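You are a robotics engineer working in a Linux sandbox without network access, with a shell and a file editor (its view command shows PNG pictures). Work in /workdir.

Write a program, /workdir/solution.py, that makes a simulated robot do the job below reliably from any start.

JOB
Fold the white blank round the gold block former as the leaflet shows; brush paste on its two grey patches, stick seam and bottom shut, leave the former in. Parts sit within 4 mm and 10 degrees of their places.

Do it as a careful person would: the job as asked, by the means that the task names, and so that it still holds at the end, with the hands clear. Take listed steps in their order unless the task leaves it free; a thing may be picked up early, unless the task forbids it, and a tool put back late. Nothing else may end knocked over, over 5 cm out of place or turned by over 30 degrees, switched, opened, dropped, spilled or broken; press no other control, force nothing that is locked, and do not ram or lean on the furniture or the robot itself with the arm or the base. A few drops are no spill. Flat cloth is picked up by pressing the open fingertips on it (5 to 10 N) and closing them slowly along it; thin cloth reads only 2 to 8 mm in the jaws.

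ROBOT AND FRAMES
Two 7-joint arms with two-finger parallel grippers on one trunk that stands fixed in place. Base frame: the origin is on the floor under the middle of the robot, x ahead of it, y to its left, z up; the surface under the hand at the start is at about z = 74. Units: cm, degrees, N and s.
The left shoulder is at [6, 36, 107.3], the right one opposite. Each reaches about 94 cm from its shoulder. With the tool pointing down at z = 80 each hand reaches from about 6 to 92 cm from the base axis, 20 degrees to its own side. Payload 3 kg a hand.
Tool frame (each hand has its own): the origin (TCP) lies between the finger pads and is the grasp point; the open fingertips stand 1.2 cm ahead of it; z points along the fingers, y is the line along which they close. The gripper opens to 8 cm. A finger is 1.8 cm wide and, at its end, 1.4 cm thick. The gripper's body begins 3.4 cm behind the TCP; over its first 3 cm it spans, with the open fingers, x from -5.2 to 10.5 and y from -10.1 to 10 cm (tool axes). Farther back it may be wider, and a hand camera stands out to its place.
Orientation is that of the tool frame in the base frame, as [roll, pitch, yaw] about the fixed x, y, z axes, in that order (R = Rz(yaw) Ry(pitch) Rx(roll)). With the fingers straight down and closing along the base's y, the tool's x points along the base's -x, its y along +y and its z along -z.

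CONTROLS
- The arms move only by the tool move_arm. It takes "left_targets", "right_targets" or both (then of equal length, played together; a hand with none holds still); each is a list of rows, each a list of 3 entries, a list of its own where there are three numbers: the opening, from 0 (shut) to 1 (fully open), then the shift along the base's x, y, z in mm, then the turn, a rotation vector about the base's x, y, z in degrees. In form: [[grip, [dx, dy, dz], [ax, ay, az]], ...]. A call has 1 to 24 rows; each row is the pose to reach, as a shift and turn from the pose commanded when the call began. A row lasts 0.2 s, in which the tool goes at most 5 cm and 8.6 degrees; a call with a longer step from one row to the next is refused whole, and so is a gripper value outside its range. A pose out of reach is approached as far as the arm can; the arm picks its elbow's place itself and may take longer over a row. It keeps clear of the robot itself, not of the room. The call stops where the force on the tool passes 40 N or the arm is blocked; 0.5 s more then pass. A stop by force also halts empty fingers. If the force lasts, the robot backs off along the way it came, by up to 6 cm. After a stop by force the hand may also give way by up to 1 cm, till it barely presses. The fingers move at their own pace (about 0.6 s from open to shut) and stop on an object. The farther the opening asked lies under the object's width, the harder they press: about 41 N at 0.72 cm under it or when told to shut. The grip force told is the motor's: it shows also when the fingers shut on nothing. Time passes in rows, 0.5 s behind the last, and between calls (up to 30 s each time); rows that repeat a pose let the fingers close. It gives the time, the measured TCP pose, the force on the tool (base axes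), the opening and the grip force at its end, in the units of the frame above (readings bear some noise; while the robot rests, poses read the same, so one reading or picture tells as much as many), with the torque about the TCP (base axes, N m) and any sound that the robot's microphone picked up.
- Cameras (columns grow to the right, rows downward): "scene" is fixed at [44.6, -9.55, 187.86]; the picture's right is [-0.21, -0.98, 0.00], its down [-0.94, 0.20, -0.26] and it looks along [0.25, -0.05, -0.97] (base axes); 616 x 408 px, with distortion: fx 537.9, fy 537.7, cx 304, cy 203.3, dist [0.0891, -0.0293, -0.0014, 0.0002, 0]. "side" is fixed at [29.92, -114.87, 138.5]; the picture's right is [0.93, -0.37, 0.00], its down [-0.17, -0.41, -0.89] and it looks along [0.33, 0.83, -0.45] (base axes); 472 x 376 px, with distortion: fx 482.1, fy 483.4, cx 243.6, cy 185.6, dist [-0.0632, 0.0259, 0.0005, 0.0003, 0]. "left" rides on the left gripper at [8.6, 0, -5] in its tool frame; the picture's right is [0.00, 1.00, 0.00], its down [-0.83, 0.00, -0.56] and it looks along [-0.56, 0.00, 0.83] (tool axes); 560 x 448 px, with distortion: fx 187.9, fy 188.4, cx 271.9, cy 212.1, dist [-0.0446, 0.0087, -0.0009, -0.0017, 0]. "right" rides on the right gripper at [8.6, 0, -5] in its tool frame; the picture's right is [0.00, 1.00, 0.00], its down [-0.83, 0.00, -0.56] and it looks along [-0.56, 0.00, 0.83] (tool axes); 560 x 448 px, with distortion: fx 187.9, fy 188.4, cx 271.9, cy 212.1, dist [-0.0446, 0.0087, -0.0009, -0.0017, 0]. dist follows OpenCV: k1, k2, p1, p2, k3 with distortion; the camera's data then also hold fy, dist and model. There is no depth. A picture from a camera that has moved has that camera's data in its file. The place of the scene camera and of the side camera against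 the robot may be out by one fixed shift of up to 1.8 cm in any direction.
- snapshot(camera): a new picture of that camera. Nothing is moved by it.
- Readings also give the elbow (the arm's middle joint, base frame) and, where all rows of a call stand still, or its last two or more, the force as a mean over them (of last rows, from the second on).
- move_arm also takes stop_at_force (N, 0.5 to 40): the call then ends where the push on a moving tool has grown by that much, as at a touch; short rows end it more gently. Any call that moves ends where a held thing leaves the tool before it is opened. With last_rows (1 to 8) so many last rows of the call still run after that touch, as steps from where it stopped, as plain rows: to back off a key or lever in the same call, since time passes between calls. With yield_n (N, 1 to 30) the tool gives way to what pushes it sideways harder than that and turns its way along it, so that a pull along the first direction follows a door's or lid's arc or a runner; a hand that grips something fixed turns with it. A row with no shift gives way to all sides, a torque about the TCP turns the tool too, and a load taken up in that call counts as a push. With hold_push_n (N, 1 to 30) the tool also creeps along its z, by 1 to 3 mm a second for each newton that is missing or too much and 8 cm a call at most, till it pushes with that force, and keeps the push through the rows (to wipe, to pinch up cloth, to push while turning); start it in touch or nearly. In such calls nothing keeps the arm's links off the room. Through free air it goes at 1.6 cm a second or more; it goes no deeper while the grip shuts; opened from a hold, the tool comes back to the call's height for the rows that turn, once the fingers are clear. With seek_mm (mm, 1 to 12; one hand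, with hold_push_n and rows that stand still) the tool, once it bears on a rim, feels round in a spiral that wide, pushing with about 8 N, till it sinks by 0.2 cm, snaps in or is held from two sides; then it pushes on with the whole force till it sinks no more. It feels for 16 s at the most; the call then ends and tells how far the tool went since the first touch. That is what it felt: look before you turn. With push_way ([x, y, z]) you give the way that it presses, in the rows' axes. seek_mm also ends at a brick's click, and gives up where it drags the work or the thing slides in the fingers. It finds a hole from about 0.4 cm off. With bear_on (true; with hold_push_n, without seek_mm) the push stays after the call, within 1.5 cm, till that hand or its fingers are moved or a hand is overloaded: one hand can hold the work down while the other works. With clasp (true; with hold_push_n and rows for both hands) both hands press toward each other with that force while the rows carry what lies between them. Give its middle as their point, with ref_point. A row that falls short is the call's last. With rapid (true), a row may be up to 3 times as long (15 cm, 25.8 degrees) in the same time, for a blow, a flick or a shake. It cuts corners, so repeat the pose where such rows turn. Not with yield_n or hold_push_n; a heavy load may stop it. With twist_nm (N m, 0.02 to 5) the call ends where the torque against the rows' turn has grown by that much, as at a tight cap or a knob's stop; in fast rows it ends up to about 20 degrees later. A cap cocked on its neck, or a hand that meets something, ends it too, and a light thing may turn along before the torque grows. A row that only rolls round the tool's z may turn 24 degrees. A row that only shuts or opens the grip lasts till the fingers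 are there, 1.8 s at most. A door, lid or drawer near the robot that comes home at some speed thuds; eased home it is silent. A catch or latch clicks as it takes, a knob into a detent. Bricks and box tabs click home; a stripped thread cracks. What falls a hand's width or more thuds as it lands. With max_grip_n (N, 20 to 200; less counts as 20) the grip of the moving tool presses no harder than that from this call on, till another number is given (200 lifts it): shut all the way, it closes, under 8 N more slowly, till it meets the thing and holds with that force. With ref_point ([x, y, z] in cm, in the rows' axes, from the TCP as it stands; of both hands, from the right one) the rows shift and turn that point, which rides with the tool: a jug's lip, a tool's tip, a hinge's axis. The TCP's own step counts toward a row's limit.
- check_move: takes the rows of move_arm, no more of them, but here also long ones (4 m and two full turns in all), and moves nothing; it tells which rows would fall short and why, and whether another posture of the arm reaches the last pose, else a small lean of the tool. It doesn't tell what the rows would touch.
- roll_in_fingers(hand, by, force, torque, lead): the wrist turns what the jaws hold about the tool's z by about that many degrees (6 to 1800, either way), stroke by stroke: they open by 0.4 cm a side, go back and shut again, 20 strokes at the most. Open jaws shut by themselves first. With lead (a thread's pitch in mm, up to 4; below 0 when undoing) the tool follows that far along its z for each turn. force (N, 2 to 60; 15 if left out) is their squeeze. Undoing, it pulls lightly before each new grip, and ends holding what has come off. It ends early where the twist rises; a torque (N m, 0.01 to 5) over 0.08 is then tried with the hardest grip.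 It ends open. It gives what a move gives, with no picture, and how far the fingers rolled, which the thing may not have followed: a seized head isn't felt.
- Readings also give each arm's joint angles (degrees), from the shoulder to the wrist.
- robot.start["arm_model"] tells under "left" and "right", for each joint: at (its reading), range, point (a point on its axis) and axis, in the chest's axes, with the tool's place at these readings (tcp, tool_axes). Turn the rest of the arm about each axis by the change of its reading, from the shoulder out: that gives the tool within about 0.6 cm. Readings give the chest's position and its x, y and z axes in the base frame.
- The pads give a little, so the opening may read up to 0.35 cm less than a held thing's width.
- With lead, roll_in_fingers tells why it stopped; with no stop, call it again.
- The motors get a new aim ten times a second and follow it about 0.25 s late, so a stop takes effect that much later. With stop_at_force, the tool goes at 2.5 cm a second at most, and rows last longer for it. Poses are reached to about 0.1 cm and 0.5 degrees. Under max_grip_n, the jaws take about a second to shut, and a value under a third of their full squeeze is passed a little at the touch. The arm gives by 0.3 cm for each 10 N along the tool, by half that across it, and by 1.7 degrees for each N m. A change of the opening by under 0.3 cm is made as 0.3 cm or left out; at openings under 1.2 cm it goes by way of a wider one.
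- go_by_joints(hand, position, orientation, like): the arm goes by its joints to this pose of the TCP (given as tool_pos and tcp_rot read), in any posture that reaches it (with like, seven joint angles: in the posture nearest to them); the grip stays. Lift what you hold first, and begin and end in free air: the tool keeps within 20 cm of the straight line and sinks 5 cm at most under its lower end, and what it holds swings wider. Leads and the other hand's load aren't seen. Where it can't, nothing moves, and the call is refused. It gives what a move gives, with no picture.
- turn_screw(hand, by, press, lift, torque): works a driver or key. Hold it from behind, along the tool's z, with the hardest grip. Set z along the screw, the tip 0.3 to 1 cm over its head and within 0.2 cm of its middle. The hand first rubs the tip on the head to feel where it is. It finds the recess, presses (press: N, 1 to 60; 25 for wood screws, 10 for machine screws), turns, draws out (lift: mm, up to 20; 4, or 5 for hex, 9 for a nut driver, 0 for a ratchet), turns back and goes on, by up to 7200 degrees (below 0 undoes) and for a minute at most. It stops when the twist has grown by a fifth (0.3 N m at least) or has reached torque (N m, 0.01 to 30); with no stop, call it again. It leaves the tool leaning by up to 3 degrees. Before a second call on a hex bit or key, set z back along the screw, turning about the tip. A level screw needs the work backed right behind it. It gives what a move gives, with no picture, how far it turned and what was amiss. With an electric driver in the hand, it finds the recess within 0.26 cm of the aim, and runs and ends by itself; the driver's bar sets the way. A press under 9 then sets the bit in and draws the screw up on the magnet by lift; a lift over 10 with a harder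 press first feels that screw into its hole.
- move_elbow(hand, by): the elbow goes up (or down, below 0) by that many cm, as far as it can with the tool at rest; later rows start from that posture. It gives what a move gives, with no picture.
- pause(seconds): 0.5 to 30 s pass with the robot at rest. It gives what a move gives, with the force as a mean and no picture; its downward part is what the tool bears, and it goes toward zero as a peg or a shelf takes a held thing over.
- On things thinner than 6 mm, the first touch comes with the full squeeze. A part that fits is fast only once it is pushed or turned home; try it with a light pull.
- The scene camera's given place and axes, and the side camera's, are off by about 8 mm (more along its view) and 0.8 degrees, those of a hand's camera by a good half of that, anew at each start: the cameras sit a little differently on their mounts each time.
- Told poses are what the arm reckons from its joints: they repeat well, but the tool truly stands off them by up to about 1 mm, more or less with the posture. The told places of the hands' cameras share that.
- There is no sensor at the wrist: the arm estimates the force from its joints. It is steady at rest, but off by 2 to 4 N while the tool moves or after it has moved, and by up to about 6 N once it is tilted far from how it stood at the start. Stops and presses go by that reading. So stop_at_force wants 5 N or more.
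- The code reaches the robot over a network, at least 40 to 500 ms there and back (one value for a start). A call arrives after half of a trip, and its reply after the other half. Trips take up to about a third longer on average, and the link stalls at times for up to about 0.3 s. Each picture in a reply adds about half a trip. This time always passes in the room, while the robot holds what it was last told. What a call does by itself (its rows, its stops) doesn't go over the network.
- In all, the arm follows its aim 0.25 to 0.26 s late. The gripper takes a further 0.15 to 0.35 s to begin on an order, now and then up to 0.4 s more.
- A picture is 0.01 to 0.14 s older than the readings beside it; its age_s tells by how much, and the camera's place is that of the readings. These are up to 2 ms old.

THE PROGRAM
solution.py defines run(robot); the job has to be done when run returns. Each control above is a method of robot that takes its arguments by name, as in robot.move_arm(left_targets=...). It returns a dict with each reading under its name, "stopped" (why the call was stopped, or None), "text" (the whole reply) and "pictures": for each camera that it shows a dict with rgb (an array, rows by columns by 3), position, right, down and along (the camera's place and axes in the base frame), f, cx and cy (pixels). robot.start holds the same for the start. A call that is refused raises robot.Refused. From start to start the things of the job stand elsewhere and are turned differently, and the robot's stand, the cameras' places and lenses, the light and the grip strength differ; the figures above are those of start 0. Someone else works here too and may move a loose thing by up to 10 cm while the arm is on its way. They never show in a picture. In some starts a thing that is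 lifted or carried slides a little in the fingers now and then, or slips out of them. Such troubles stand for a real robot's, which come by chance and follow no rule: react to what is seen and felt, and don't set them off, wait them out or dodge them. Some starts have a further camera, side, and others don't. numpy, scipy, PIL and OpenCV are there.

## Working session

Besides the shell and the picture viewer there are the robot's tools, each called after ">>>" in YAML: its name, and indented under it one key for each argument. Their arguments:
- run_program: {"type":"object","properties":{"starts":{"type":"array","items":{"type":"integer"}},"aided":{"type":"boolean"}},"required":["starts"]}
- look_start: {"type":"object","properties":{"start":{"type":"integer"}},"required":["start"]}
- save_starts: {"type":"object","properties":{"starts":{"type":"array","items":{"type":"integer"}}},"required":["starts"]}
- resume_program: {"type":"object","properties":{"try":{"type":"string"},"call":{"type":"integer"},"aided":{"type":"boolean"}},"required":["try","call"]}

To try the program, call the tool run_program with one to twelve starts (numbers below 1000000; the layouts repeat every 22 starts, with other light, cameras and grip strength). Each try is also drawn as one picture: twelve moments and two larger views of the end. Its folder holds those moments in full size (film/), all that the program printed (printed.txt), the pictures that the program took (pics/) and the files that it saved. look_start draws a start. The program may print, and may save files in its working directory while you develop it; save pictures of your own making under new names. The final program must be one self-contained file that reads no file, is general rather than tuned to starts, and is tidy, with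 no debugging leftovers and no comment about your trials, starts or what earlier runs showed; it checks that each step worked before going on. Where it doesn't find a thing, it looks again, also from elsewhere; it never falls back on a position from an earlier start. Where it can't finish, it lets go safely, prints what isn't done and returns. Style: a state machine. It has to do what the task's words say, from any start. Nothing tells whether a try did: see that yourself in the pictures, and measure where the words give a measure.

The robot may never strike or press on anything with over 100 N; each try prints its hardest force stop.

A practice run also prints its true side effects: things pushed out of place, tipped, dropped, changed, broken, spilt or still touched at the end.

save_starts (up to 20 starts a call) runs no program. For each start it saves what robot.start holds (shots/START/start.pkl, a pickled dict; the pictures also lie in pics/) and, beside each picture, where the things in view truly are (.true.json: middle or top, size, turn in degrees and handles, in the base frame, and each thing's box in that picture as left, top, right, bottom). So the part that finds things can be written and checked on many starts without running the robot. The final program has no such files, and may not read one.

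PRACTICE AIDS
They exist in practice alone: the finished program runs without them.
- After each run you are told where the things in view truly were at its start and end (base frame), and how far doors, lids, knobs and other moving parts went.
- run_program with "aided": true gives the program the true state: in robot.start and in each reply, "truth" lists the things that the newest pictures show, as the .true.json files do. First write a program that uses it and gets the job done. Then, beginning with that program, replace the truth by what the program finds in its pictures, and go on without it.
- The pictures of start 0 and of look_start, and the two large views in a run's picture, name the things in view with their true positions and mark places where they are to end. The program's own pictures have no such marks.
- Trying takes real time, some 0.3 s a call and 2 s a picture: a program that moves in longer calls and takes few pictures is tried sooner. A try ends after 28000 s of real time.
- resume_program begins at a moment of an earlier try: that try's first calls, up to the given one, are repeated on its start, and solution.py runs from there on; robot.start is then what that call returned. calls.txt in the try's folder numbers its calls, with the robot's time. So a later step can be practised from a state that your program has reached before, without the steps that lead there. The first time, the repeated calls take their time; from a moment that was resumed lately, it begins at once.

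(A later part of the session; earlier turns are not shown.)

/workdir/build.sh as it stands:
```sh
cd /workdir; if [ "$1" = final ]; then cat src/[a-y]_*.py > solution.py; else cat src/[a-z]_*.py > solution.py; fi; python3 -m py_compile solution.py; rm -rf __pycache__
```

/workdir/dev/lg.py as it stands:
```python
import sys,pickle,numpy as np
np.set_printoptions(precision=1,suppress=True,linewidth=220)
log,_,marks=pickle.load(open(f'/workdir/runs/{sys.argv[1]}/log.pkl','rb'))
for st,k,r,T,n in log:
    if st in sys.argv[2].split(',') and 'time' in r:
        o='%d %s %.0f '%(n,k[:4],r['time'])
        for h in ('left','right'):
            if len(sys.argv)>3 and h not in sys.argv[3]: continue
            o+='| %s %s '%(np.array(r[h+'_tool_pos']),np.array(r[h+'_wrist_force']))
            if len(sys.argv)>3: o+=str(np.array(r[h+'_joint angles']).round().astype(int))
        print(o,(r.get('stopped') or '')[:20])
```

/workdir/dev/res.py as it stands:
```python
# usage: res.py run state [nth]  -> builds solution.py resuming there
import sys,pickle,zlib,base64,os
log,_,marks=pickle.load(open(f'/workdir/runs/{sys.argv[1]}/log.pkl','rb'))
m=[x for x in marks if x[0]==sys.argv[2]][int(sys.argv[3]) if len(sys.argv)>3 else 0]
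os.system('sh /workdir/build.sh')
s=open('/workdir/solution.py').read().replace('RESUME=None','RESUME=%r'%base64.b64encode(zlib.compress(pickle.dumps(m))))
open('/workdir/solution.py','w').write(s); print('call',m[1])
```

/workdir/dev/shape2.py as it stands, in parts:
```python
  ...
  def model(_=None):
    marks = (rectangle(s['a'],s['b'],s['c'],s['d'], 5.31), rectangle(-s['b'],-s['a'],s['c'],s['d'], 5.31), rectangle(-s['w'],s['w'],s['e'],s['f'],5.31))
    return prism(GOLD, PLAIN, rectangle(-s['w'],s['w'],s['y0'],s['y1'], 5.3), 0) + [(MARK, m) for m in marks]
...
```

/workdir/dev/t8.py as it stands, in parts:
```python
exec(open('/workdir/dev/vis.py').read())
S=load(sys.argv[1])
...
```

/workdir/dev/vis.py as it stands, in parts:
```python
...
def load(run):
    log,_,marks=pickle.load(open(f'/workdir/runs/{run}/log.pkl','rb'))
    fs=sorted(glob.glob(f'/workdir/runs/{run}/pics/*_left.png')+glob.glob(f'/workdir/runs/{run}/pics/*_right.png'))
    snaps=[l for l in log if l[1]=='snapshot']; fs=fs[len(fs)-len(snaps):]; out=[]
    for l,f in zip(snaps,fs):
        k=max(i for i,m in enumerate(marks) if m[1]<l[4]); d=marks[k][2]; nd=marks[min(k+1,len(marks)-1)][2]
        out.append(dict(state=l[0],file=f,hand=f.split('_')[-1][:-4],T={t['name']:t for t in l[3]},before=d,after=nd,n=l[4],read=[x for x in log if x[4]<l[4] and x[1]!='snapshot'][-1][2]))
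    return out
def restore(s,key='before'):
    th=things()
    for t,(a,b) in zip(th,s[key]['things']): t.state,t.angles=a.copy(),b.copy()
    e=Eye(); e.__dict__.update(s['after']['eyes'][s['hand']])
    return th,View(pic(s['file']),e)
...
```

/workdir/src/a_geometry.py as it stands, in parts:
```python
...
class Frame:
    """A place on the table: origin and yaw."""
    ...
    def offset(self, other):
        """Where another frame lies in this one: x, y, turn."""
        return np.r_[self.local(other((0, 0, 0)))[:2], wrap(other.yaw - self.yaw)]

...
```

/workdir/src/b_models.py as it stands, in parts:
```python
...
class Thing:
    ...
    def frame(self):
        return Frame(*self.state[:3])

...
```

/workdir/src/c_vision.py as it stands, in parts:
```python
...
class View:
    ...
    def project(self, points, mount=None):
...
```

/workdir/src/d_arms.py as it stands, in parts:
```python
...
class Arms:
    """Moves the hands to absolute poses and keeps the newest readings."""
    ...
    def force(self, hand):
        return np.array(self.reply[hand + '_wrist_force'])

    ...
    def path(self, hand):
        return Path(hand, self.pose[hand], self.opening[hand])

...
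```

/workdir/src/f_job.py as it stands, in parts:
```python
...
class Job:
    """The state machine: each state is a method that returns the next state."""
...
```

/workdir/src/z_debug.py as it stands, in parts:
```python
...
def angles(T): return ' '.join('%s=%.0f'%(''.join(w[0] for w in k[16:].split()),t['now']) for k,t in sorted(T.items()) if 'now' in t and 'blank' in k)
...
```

```bash
cd /workdir; python3 dev/lg.py 047_start45 fold_outer,press_bottom,retreat | head -12; grep -n "^11[0-4]\b" runs/047_start45/calls.txt | cut -c1-400; cat > /tmp/a.py <<'E'
import pickle,numpy as np
np.set_printoptions(precision=2,suppress=True,linewidth=220)
for r in ['047_start44','047_start45','047_start46','047_start49','047_start51']:
    log,_,marks=pickle.load(open(f'/workdir/runs/{r}/log.pkl','rb'))
    import sys; sys.path.insert(0,'/workdir'); sys.dont_write_bytecode=True
    from solution import Frame
    for m in marks:
        if m[0] in('fold_tucks','fold_inner','press_bottom'):
            b,f=m[2]['things'][0][0],m[2]['things'][1][0]
            print(r,m[0],b[:3],Frame(*b[:3]).offset(Frame(*f[:3])))
        if m[0]=='press_bottom': break
E
python3 /tmp/a.py
```

```text
108 move 261 | [47.4  3.6 80.3] [1.1 0.8 5.1] | [55.  -4.7 75.7] [-1.5 -1.8  0. ]  
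109 move 264 | [47.4  3.6 80.3] [1.4 0.8 4.5] | [51.3 -4.7 77.2] [ 1.1 -0.2  0. ]  
110 move 266 | [47.4  3.6 80.8] [ 1.8  0.3 -0.2] | [50.6 -4.7 77.4] [ 0.8 -1.  -0.6]  
111 move 271 | [31.2  6.8 87.8] [ 1.1 -0.4  0. ] | [50.6 -4.7 77.5] [ 1.2 -0.9 -0.9]  
112 move 274 | [26.9  0.3 77.5] [ 1.1 -0.7  0.6] | [50.6 -4.7 77.5] [ 1.4 -1.4 -1.6]  
113 move 275 | [27.9  0.4 77.5] [-1.5 -1.3 -1.1] | [50.5 -4.9 77.7] [ 1.7 -0.8 -1.6]  stopped in row 6 (le
114 move 278 | [27.9  0.4 88.1] [ 1.1 -0.9 -1.2] | [50.5 -4.9 77.6] [ 0.8 -0.9 -1.7]  
115 move 280 | [27.9  0.4 88. ] [ 1.9 -1.2 -1.4] | [52.2 -6.2 88. ] [-0.7 -0.5 -1. ]  
127 move 315 | [38.4 16.5 89. ] [ 1.   0.7 -1.2] | [ 41.1 -10.2  88.2] [ 0.3 -0.7  0.6]  
164 move 394 | [ 32.  46. 106.] [ 0.  -0.3 -0.6] | [ 32.  -42.1 106. ] [-0.2  1.5  0.1]  
110:110 265.9 s move_arm
111:111 271.0 s move_arm
112:112 273.6 s move_arm
113:113 275.4 s move_arm
114:114 277.6 s move_arm
047_start44 fold_tucks [56.03 -3.74 90.41] [-0.05 10.53  0.19]
047_start44 fold_inner [55.85 -3.77 90.15] [-0.04 11.21  0.58]
047_start44 press_bottom [55.85 -3.77 90.15] [-0.04 11.21  0.58]
047_start45 fold_tucks [51.13  0.38 90.04] [-0.1  10.36  0.03]
047_start45 fold_inner [50.95  0.33 89.96] [-0.06 11.16 -0.1 ]
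047_start45 press_bottom [50.95  0.33 89.96] [-0.06 11.16 -0.1 ]
047_start46 fold_tucks [56.06 -0.72 91.02] [-0.04 10.64 -0.03]
047_start46 fold_inner [55.84 -0.94 90.35] [ 0.01 11.36  0.2 ]
047_start46 press_bottom [55.84 -0.94 90.35] [ 0.01 11.36  0.2 ]
047_start49 fold_tucks [55.91 -0.61 89.78] [ 0.05 10.54  0.24]
047_start49 fold_inner [55.27 -0.54 89.79] [-0.05 10.66  0.13]
047_start49 press_bottom [55.27 -0.54 89.79] [-0.05 10.66  0.13]
047_start51 fold_tucks [56.13  5.48 91.38] [ 0.09 10.34 -0.27]
047_start51 fold_inner [55.64  5.63 91.66] [-0.06 10.91  0.  ]
047_start51 press_bottom [55.64  5.63 91.66] [-0.06 10.91  0.  ]
```

```bash
cd /workdir; cat > dev/tp.py <<'E'
# truth of blank/former at each snapshot in given states
import sys,pickle,numpy as np
log,_,marks=pickle.load(open(f'/workdir/runs/{sys.argv[1]}/log.pkl','rb'))
for st,k,r,T,n in log:
    if k=='snapshot' and st in sys.argv[2].split(','):
        T={t['name']:t for t in T}
        print(n,st,*[(k[-6:],T[k]['centre'][:2],T[k].get('yaw')) for k in ('white bag blank','gold block former') if k in T],' '.join('%s=%.0f'%(''.join(w[0] for w in k[16:].split()),t['now']) for k,t in sorted(T.items()) if 'now' in t and 'blank' in k))
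E
for s in 44 45 46 49 51; do echo $s; python3 dev/tp.py 047_start$s press_seam,fold_tucks,fold_inner,review,inspect | head -6; done; python3 dev/tp.py 045_start22 press_seam,fold_tucks,fold_inner,review,inspect;  python3 dev/tp.py 045_start14 press_seam,fold_tucks,fold_inner,review,inspect; diff runs/045_start22/solution.py runs/047_start45/solution.py | grep -A40 "def pinning" | head -60
```

```text
44
128 press_seam (' blank', [47.8, -3.8], 91.0) ('former', [45.5, -3.9], 91.0) f=89 ibf=22 ls=89 lt=24 obf=23 rs=91 rt=24 sf=91
134 fold_tucks (' blank', [47.7, -3.9], 90.0) ('former', [45.1, -3.9], 90.0) f=89 ibf=22 ls=89 lt=56 obf=23 rs=91 rt=24 sf=91
141 fold_tucks (' blank', [47.6, -3.8], 91.0) ('former', [44.6, -3.9], 91.0) f=90 ibf=22 ls=90 lt=56 obf=23 rs=91 rt=60 sf=90
142 fold_tucks (' blank', [47.6, -3.8], 91.0) ('former', [44.6, -3.9], 91.0) f=90 ibf=22 ls=90 lt=56 obf=23 rs=91 rt=60 sf=90
148 fold_inner (' blank', [47.6, -3.8], 91.0) ('former', [44.6, -3.9], 91.0) f=90 ibf=78 ls=90 lt=83 obf=23 rs=90 rt=83 sf=90
161 review (' blank', [45.3, -4.3], 89.0) ('former', [43.2, -4.3], 89.0) f=90 ibf=43 ls=90 lt=57 obf=30 rs=90 rt=60 sf=90
45
86 press_seam (' blank', [42.8, 0.3], 90.0) ('former', [40.6, 0.2], 90.0) f=88 ibf=22 ls=90 lt=24 obf=23 rs=91 rt=24 sf=88
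92 fold_tucks (' blank', [42.7, 0.2], 89.0) ('former', [40.0, 0.2], 89.0) f=88 ibf=22 ls=90 lt=57 obf=23 rs=91 rt=24 sf=88
99 fold_tucks (' blank', [42.6, 0.3], 90.0) ('former', [39.7, 0.2], 90.0) f=88 ibf=22 ls=90 lt=57 obf=23 rs=91 rt=60 sf=88
100 fold_tucks (' blank', [42.6, 0.3], 90.0) ('former', [39.7, 0.2], 90.0) f=88 ibf=22 ls=90 lt=57 obf=23 rs=91 rt=60 sf=88
107 fold_inner (' blank', [42.6, 0.3], 90.0) ('former', [39.7, 0.2], 90.0) f=88 ibf=78 ls=90 lt=83 obf=23 rs=91 rt=83 sf=88
120 review (' blank', [41.0, 0.2], 89.0) ('former', [38.8, 0.1], 89.0) f=88 ibf=44 ls=90 lt=57 obf=30 rs=91 rt=60 sf=88
46
252 press_seam (' blank', [47.9, -1.0], 91.0) ('former', [45.5, -1.1], 91.0) f=89 ibf=22 ls=90 lt=24 obf=23 rs=91 rt=24 sf=88
258 fold_tucks (' blank', [47.7, -1.1], 90.0) ('former', [45.0, -1.2], 90.0) f=88 ibf=22 ls=90 lt=58 obf=23 rs=91 rt=24 sf=88
265 fold_tucks (' blank', [47.7, -1.0], 91.0) ('former', [44.5, -1.1], 91.0) f=88 ibf=22 ls=90 lt=58 obf=23 rs=91 rt=62 sf=88
266 fold_tucks (' blank', [47.7, -1.0], 91.0) ('former', [44.5, -1.1], 91.0) f=88 ibf=22 ls=90 lt=58 obf=23 rs=91 rt=62 sf=88
272 fold_inner (' blank', [47.7, -1.0], 91.0) ('former', [44.5, -1.1], 91.0) f=88 ibf=83 ls=90 lt=86 obf=23 rs=91 rt=86 sf=88
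286 review (' blank', [46.2, -1.1], 89.0) ('former', [44.1, -1.1], 89.0) f=89 ibf=47 ls=90 lt=60 obf=31 rs=91 rt=62 sf=88
49
126 press_seam (' blank', [47.7, -0.5], 90.0) ('former', [45.3, -0.6], 90.0) f=89 ibf=22 ls=90 lt=24 obf=23 rs=91 rt=24 sf=90
132 fold_tucks (' blank', [47.4, -0.7], 89.0) ('former', [44.9, -0.7], 89.0) f=89 ibf=22 ls=90 lt=54 obf=23 rs=91 rt=24 sf=90
138 fold_tucks (' blank', [47.0, -0.5], 90.0) ('former', [44.6, -0.6], 90.0) f=89 ibf=22 ls=90 lt=54 obf=23 rs=91 rt=54 sf=89
139 fold_tucks (' blank', [47.0, -0.5], 90.0) ('former', [44.6, -0.6], 90.0) f=89 ibf=22 ls=90 lt=54 obf=23 rs=91 rt=54 sf=89
145 fold_inner (' blank', [47.0, -0.5], 90.0) ('former', [44.6, -0.5], 90.0) f=90 ibf=80 ls=91 lt=84 obf=23 rs=91 rt=84 sf=89
160 inspect (' blank', [47.4, -0.6], 89.0) ('former', [45.2, -0.6], 89.0) f=89 ibf=90 ls=90 lt=89 obf=90 rs=91 rt=89 sf=89
51
104 press_seam (' blank', [47.9, 5.3], 91.0) ('former', [45.7, 5.2], 91.0) f=88 ibf=22 ls=90 lt=24 obf=23 rs=91 rt=24 sf=88
110 fold_tucks (' blank', [47.8, 5.2], 90.0) ('former', [45.1, 5.1], 90.0) f=88 ibf=22 ls=90 lt=57 obf=23 rs=91 rt=24 sf=88
117 fold_tucks (' blank', [47.4, 5.3], 91.0) ('former', [44.7, 5.1], 91.0) f=88 ibf=22 ls=90 lt=57 obf=23 rs=91 rt=57 sf=88
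118 fold_tucks (' blank', [47.4, 5.3], 91.0) ('former', [44.7, 5.1], 91.0) f=88 ibf=22 ls=90 lt=57 obf=23 rs=91 rt=57 sf=88
125 fold_inner (' blank', [47.4, 5.3], 91.0) ('former', [44.7, 5.1], 91.0) f=88 ibf=83 ls=90 lt=86 obf=23 rs=91 rt=86 sf=88
138 review (' blank', [45.6, 5.2], 91.0) ('former', [43.4, 5.1], 91.0) f=88 ibf=46 ls=90 lt=59 obf=30 rs=91 rt=58 sf=88
146 press_seam (' blank', [47.6, -3.9], 90.0) ('former', [45.4, -3.9], 90.0) f=89 ibf=22 ls=90 lt=24 obf=23 rs=91 rt=24 sf=90
151 fold_tucks (' blank', [47.5, -4.0], 89.0) ('former', [44.7, -4.0], 89.0) f=89 ibf=22 ls=90 lt=59 obf=23 rs=91 rt=24 sf=90
158 fold_tucks (' blank', [47.2, -3.9], 90.0) ('former', [44.3, -4.0], 90.0) f=89 ibf=22 ls=90 lt=59 obf=23 rs=91 rt=59 sf=90
159 fold_tucks (' blank', [47.2, -3.9], 90.0) ('former', [44.3, -4.0], 90.0) f=89 ibf=22 ls=90 lt=59 obf=23 rs=91 rt=59 sf=90
165 fold_inner (' blank', [47.2, -3.9], 90.0) ('former', [44.3, -4.0], 90.0) f=89 ibf=88 ls=90 lt=88 obf=23 rs=91 rt=88 sf=90
181 inspect (' blank', [47.5, -3.9], 90.0) ('former', [45.3, -3.9], 90.0) f=89 ibf=90 ls=90 lt=89 obf=90 rs=91 rt=89 sf=90
119 press_seam (' blank', [45.8, -4.9], 88.0) ('former', [43.4, -4.9], 88.0) f=89 ibf=22 ls=90 lt=24 obf=23 rs=91 rt=24 sf=90
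125 fold_tucks (' blank', [45.6, -5.1], 87.0) ('former', [42.9, -4.9], 86.0) f=89 ibf=22 ls=90 lt=57 obf=23 rs=91 rt=24 sf=90
131 fold_tucks (' blank', [45.5, -5.0], 87.0) ('former', [42.4, -4.9], 87.0) f=89 ibf=22 ls=90 lt=57 obf=23 rs=91 rt=62 sf=90
132 fold_tucks (' blank', [45.5, -5.0], 87.0) ('former', [42.4, -4.9], 87.0) f=89 ibf=22 ls=90 lt=57 obf=23 rs=91 rt=62 sf=90
139 fold_inner (' blank', [45.5, -4.9], 87.0) ('former', [42.4, -4.8], 87.0) f=89 ibf=83 ls=90 lt=86 obf=23 rs=91 rt=86 sf=90
155 inspect (' blank', [45.9, -4.9], 87.0) ('former', [43.8, -4.9], 87.0) f=89 ibf=90 ls=90 lt=89 obf=90 rs=91 rt=89 sf=90
```

```bash
cd /workdir; sed -n '/def former_end/,/def inspect/p' runs/045_start22/solution.py > /tmp/a; sed -n '/def former_end/,/def inspect/p' src/h_fold.py > /tmp/b; diff /tmp/a /tmp/b; python3 dev/lg.py 047_start45 fold_inner,fold_outer; python3 dev/lg.py 047_start49 fold_inner,fold_outer
```

```text
7c7
<         pin = self.finger(hand, (SIDE[hand] * 3.4, behind - 7.9, HEIGHT - 0.5), 45, 0, LOWER, -4, -9)
---
>         pin = self.finger(hand, (SIDE[hand] * 3.4, behind - 7.9, HEIGHT - 0.6), 45, 0, LOWER, -4, -9)
25c25
<         self.check_bearing(other, 6)
---
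>         self.check_bearing(other)
53c53
<         self.check_bearing(other, 6)
---
>         self.check_bearing(other)
60c60
<         self.check_fold(self.look(other), 0, 'inner')
---
>         self.check_fold(self.look(other), 60, 'inner')
93c93
<         DEBUG('push', frame.local(arms.pose[other][:3])[1] - 0.9 - HOME - FORMER_HALF, 'age', arms.time - self.pasted)
---
>         DEBUG('push', frame.local(arms.pose[other][:3])[1] - 0.9 - HOME - FORMER_HALF, 'age', arms.time - self.pasted['bottom'])
101 move 242 | [51.  10.4 84.5] [ 1.  -0.3  0.1] | [32.9 -3.3 81.7] [ 0.6 -0.4  1.5]  
102 move 246 | [49.3  3.3 81.5] [ 0.3  0.5 -0.3] | [32.9 -3.3 81.7] [ 0.7 -1.9  1.7]  
103 move 248 | [49.4  3.3 81.6] [0.1 1.1 0.1] | [33.  -3.3 81.7] [ 0.6 -2.4  2. ]  
104 move 249 | [49.4  3.3 81.6] [ 0.1  0.5 -0.2] | [33.1 -3.1 80.5] [-1.3 -0.8 20.8]  
105 move 253 | [48.3  3.4 80.3] [ 1.8 -0.2  0.1] | [33.1 -3.1 80.5] [-1.4 -0.9 20.9]  
106 move 258 | [47.4  3.6 80.3] [1.3 0.6 4.6] | [ 55.9 -11.7  82.4] [ 0.1 -1.4 -0.8]  
108 move 261 | [47.4  3.6 80.3] [1.1 0.8 5.1] | [55.  -4.7 75.7] [-1.5 -1.8  0. ]  
109 move 264 | [47.4  3.6 80.3] [1.4 0.8 4.5] | [51.3 -4.7 77.2] [ 1.1 -0.2  0. ]  
110 move 266 | [47.4  3.6 80.8] [ 1.8  0.3 -0.2] | [50.6 -4.7 77.4] [ 0.8 -1.  -0.6]  
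140 move 300 | [55.4  9.4 84.5] [ 0.6  0.4 -0.1] | [37.7 -4.2 81.7] [ 1.6  0.5 -0.2]  
141 move 304 | [53.7  2.5 81.5] [-1.   0.7  0.8] | [37.7 -4.1 81.7] [ 1.5  1.5 -0.4]  
142 move 305 | [53.7  2.5 81.5] [-1.   1.4  0.6] | [37.9 -4.1 80.4] [ 1.1  0.7 14.7]  
143 move 309 | [52.6  2.5 80.2] [-0.6  1.7 -0.2] | [37.9 -4.1 80.4] [ 1.1  0.6 14.2]  
144 move 314 | [51.7  2.7 80.3] [-0.2  0.5  7.6] | [ 60.1 -12.7  82.5] [ 0.9  0.4 -0.3]  
146 move 317 | [51.7  2.7 80.3] [-0.4  0.5  6.5] | [59.4 -5.7 75.8] [0.7 0.5 0.8]  
147 move 318 | [51.7  2.7 80.3] [-0.2  0.4  5.8] | [59.3 -5.6 75.7] [1.4 0.1 0.8]  
148 move 321 | [51.7  2.8 80.3] [0.  0.4 5.7] | [55.6 -5.7 77.2] [ 2.1  0.3 -0.2]  
149 move 323 | [51.6  2.7 80.7] [-1.   1.7 -0.8] | [54.9 -5.7 77.4] [ 2.2  0.4 -1.1]  
```

```bash
cd /workdir; cat > bak/x_trace.py <<'E'

_play=Arms.play
TRACE=('fold_outer','press_bottom')
def play(self,*p,**o):
    r=_play(self,*p,**o); s=self.robot
    if s.state in TRACE:
        T={}
        for c in ('left','right'):
            T.update({t['name']:t for t in s._r.snapshot(camera=c).get('truth',[])})
        print(s.n,'%.0f'%self.time,*[T[k]['centre'][:2] for k in ('white bag blank','gold block former') if k in T],angles({k:v for k,v in T.items() if 'flap' in k and 'seam' not in k or 'tuck' in k}),self.force('left'),self.force('right'))
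    return r
Arms.play=play
def review(self): return self.finish
Job.review=review
E
cp bak/x_trace.py src/x_test.py; python3 dev/res.py 047_start45 fold_outer
```

```text
call 107
```

>>> resume_program:
  try: "047_start45"
  call: 107
  aided: true

```text
start 45: the program ran to its end; ended at 290 s after 20 calls; force stops 0; side effects: none; picture: runs/048_start45/film.png
truly, at the start (base frame, cm): white bag blank middle [60.0, -7.2, 74.0], turned 97.0 degrees; gold block former middle [48.8, 24.0, 76.6], turned 59.0 degrees; white bag blank seam flap middle [60.9, -18.7, 75.9], turned to 22.0 degrees (shut 90.0, open 0.0); white bag blank left side middle [60.8, -14.8, 74.6], turned to 11.0 degrees (shut 90.0, open 0.0); white bag blank left tuck middle [70.0, -13.6, 75.2], turned to 24.0 degrees (shut 90.0, open 0.0); paste pot brush middle [53.1, -34.7, 80.8], turned -69.0 degrees; white bag blank outer bottom flap middle [69.7, -6.0, 74.9], turned to 25.5 degrees (shut 90.0, open 0.0); white bag blank right side middle [58.9, 0.6, 74.2], turned to 3.6 degrees (shut 90.0, open 0.0); paste pot middle [53.1, -34.7, 77.1], turned -69.0 degrees; white bag blank right tuck middle [68.2, 1.6, 74.8], turned to 24.0 degrees (shut 90.0, open 0.0); leaflet middle [84.5, -0.9, 87.3], turned -85.0 degrees; white bag blank front middle [58.0, 8.2, 75.4], turned to 8.1 degrees (shut 90.0, open 0.0); white bag blank inner bottom flap middle [67.6, 9.3, 76.0], turned to 21.5 degrees (shut 90.0, open 0.0); blue banded bundle middle [64.5, 41.2, 75.1], turned -90.0 degrees; medium former middle [74.2, -57.5, 94.9], turned -90.0 degrees; press board middle [50.8, 49.2, 74.8], turned -90.0 degrees
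truly, at the end (base frame, cm): white bag blank middle [40.9, 0.2, 74.0], turned 90.0 degrees; gold block former middle [38.7, 0.1, 76.7], turned 90.0 degrees; paste pot brush middle [53.0, -34.7, 80.8], turned -70.0 degrees; press board middle [50.8, 49.2, 74.8], turned -90.0 degrees; paste pot middle [53.1, -34.7, 77.1], turned -69.0 degrees; red banded bundle middle [64.5, 49.2, 75.1], turned -90.0 degrees
truly, parts that move: white bag blank seam flap turns from 90 (shut) to 0 (open) degrees: 22 at the start, 22 to 90.7 on the way, 87.5 at the end; white bag blank left side turns from 90 (shut) to 0 (open) degrees: 11 at the start, 11 to 91.7 on the way, 90.1 at the end; white bag blank left tuck turns from 90 (shut) to 0 (open) degrees: 24 at the start, 24 to 98.5 on the way, 56.8 at the end; white bag blank outer bottom flap turns from 90 (shut) to 0 (open) degrees: 25.5 at the start, 22.8 to 59 on the way, 30.2 at the end; white bag blank right side turns from 90 (shut) to 0 (open) degrees: 3.6 at the start, 2 to 91.3 on the way, 90.9 at the end; white bag blank right tuck turns from 90 (shut) to 0 (open) degrees: 24 at the start, 24 to 103.5 on the way, 59.9 at the end; white bag blank front turns from 90 (shut) to 0 (open) degrees: 8.1 at the start, 7.9 to 88.6 on the way, 88.5 at the end; white bag blank inner bottom flap turns from 90 (shut) to 0 (open) degrees: 21.5 at the start, 21.5 to 78 on the way, 43.6 at the end
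108 261 [42.6, 0.3] [39.7, 0.2] ibf=78 lt=83 obf=23 rt=83 [1.6 0.9 4.4] [-1.6 -1.9  0.1]
109 265 [42.6, 0.3] [39.7, 0.2] ibf=78 lt=82 obf=59 rt=82 [1.1 1.1 5.1] [ 1.  -0.3  0.3]
110 267 [41.6, 0.3] [38.6, 0.2] ibf=69 lt=77 obf=54 rt=77 [-0.1  0.1 -0.8] [ 2.1  0.  -2.4]
112 276 [41.2, 0.3] [38.2, 0.3] ibf=66 lt=76 obf=52 rt=75 [-0.5  0.7  0.4] [ 1.2 -0.8 -2. ]
113 278 [41.1, 0.3] [38.9, 0.2] ibf=66 lt=75 obf=52 rt=75 [-2.5 -0.8  0. ] [ 2.2 -0.9 -3.3]
press_bottom: the former does not go home
Not done: sticking the bottom
```

```bash
cd /workdir; rm src/x_test.py; sh build.sh; cat > /tmp/b.py <<'E'
exec(open('/workdir/dev/vis.py').read())
ims=[]
for run in ('047_start47','047_start48'):
    S=[s for s in load(run) if s['state'] in('press_seam','fold_tucks','fold_inner','review')][:6]
    for s in S:
        im=cv2.imread(s['file'])[:330,60:500].copy(); cv2.putText(im,s['state']+' '+s['hand'],(3,14),0,.5,(0,255,255),1); ims.append(im)
o=np.vstack([np.hstack(ims[i:i+3]) for i in range(0,12,3)]); cv2.imwrite('/workdir/pics/m.png',o)
E
python3 /tmp/b.py
```

```text
(no output)
```

View /workdir/pics/m.png

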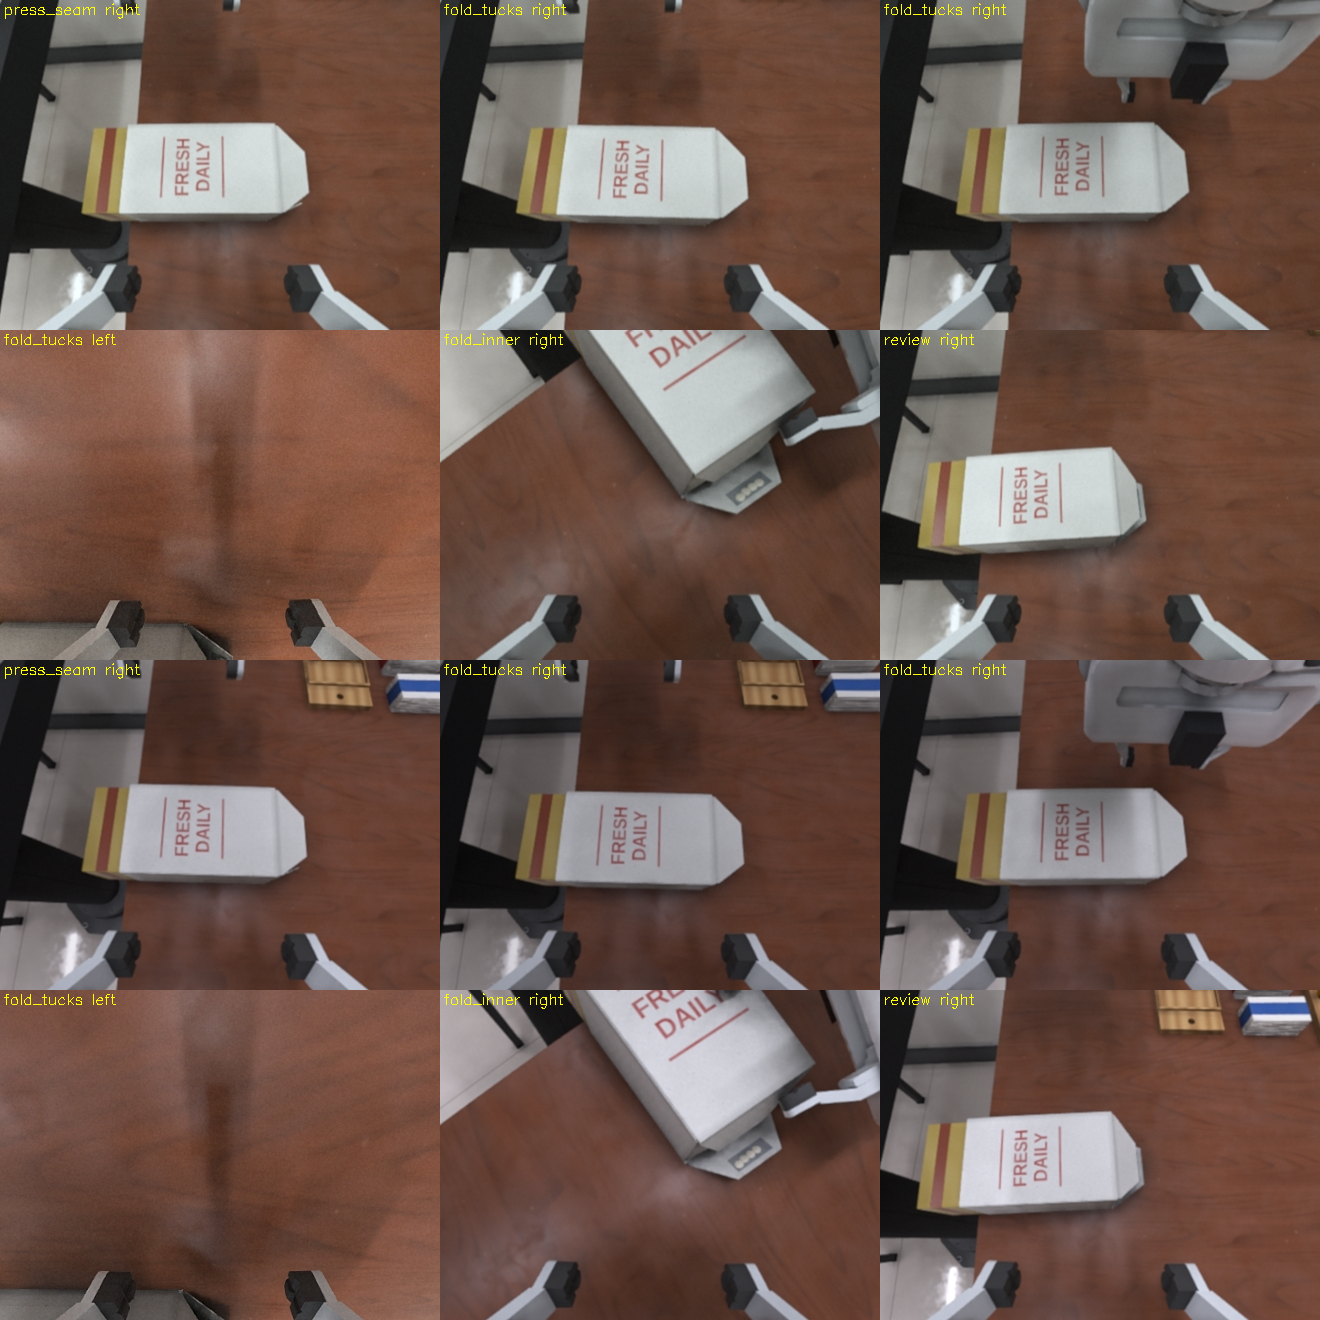

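```bash
cd /workdir; cat > /tmp/b.py <<'E'
exec(open('/workdir/dev/vis.py').read())
ims=[]
for run in ('047_start44','047_start47','047_start48','047_start49'):
    S=[s for s in load(run) if s['state']=='fold_tucks' and s['hand']=='left']
    for s in S:
        th,v=restore(s,'after'); b=th[0]
        im=cv2.resize(cv2.imread(s['file']),None,fx=3,fy=3,interpolation=cv2.INTER_CUBIC)
        for a,c in((24,(0,0,255)),(57,(0,255,0))):
            an=b.state[3:].copy(); an[4:6]=a
            for k,co in b.model(an)[6:8]: cv2.polylines(im,[np.rint(v.project(b.frame(co))*3+1).astype(np.int32)],True,c,1)
        ims.append(im[820:1320,600:1200])
ims.append(ims[0]*0)
o=np.vstack([np.hstack(ims[i:i+3]) for i in range(0,6,3)]); cv2.imwrite('/workdir/pics/m.png',o)
E
python3 /tmp/b.py
```

```text
(no output)
```

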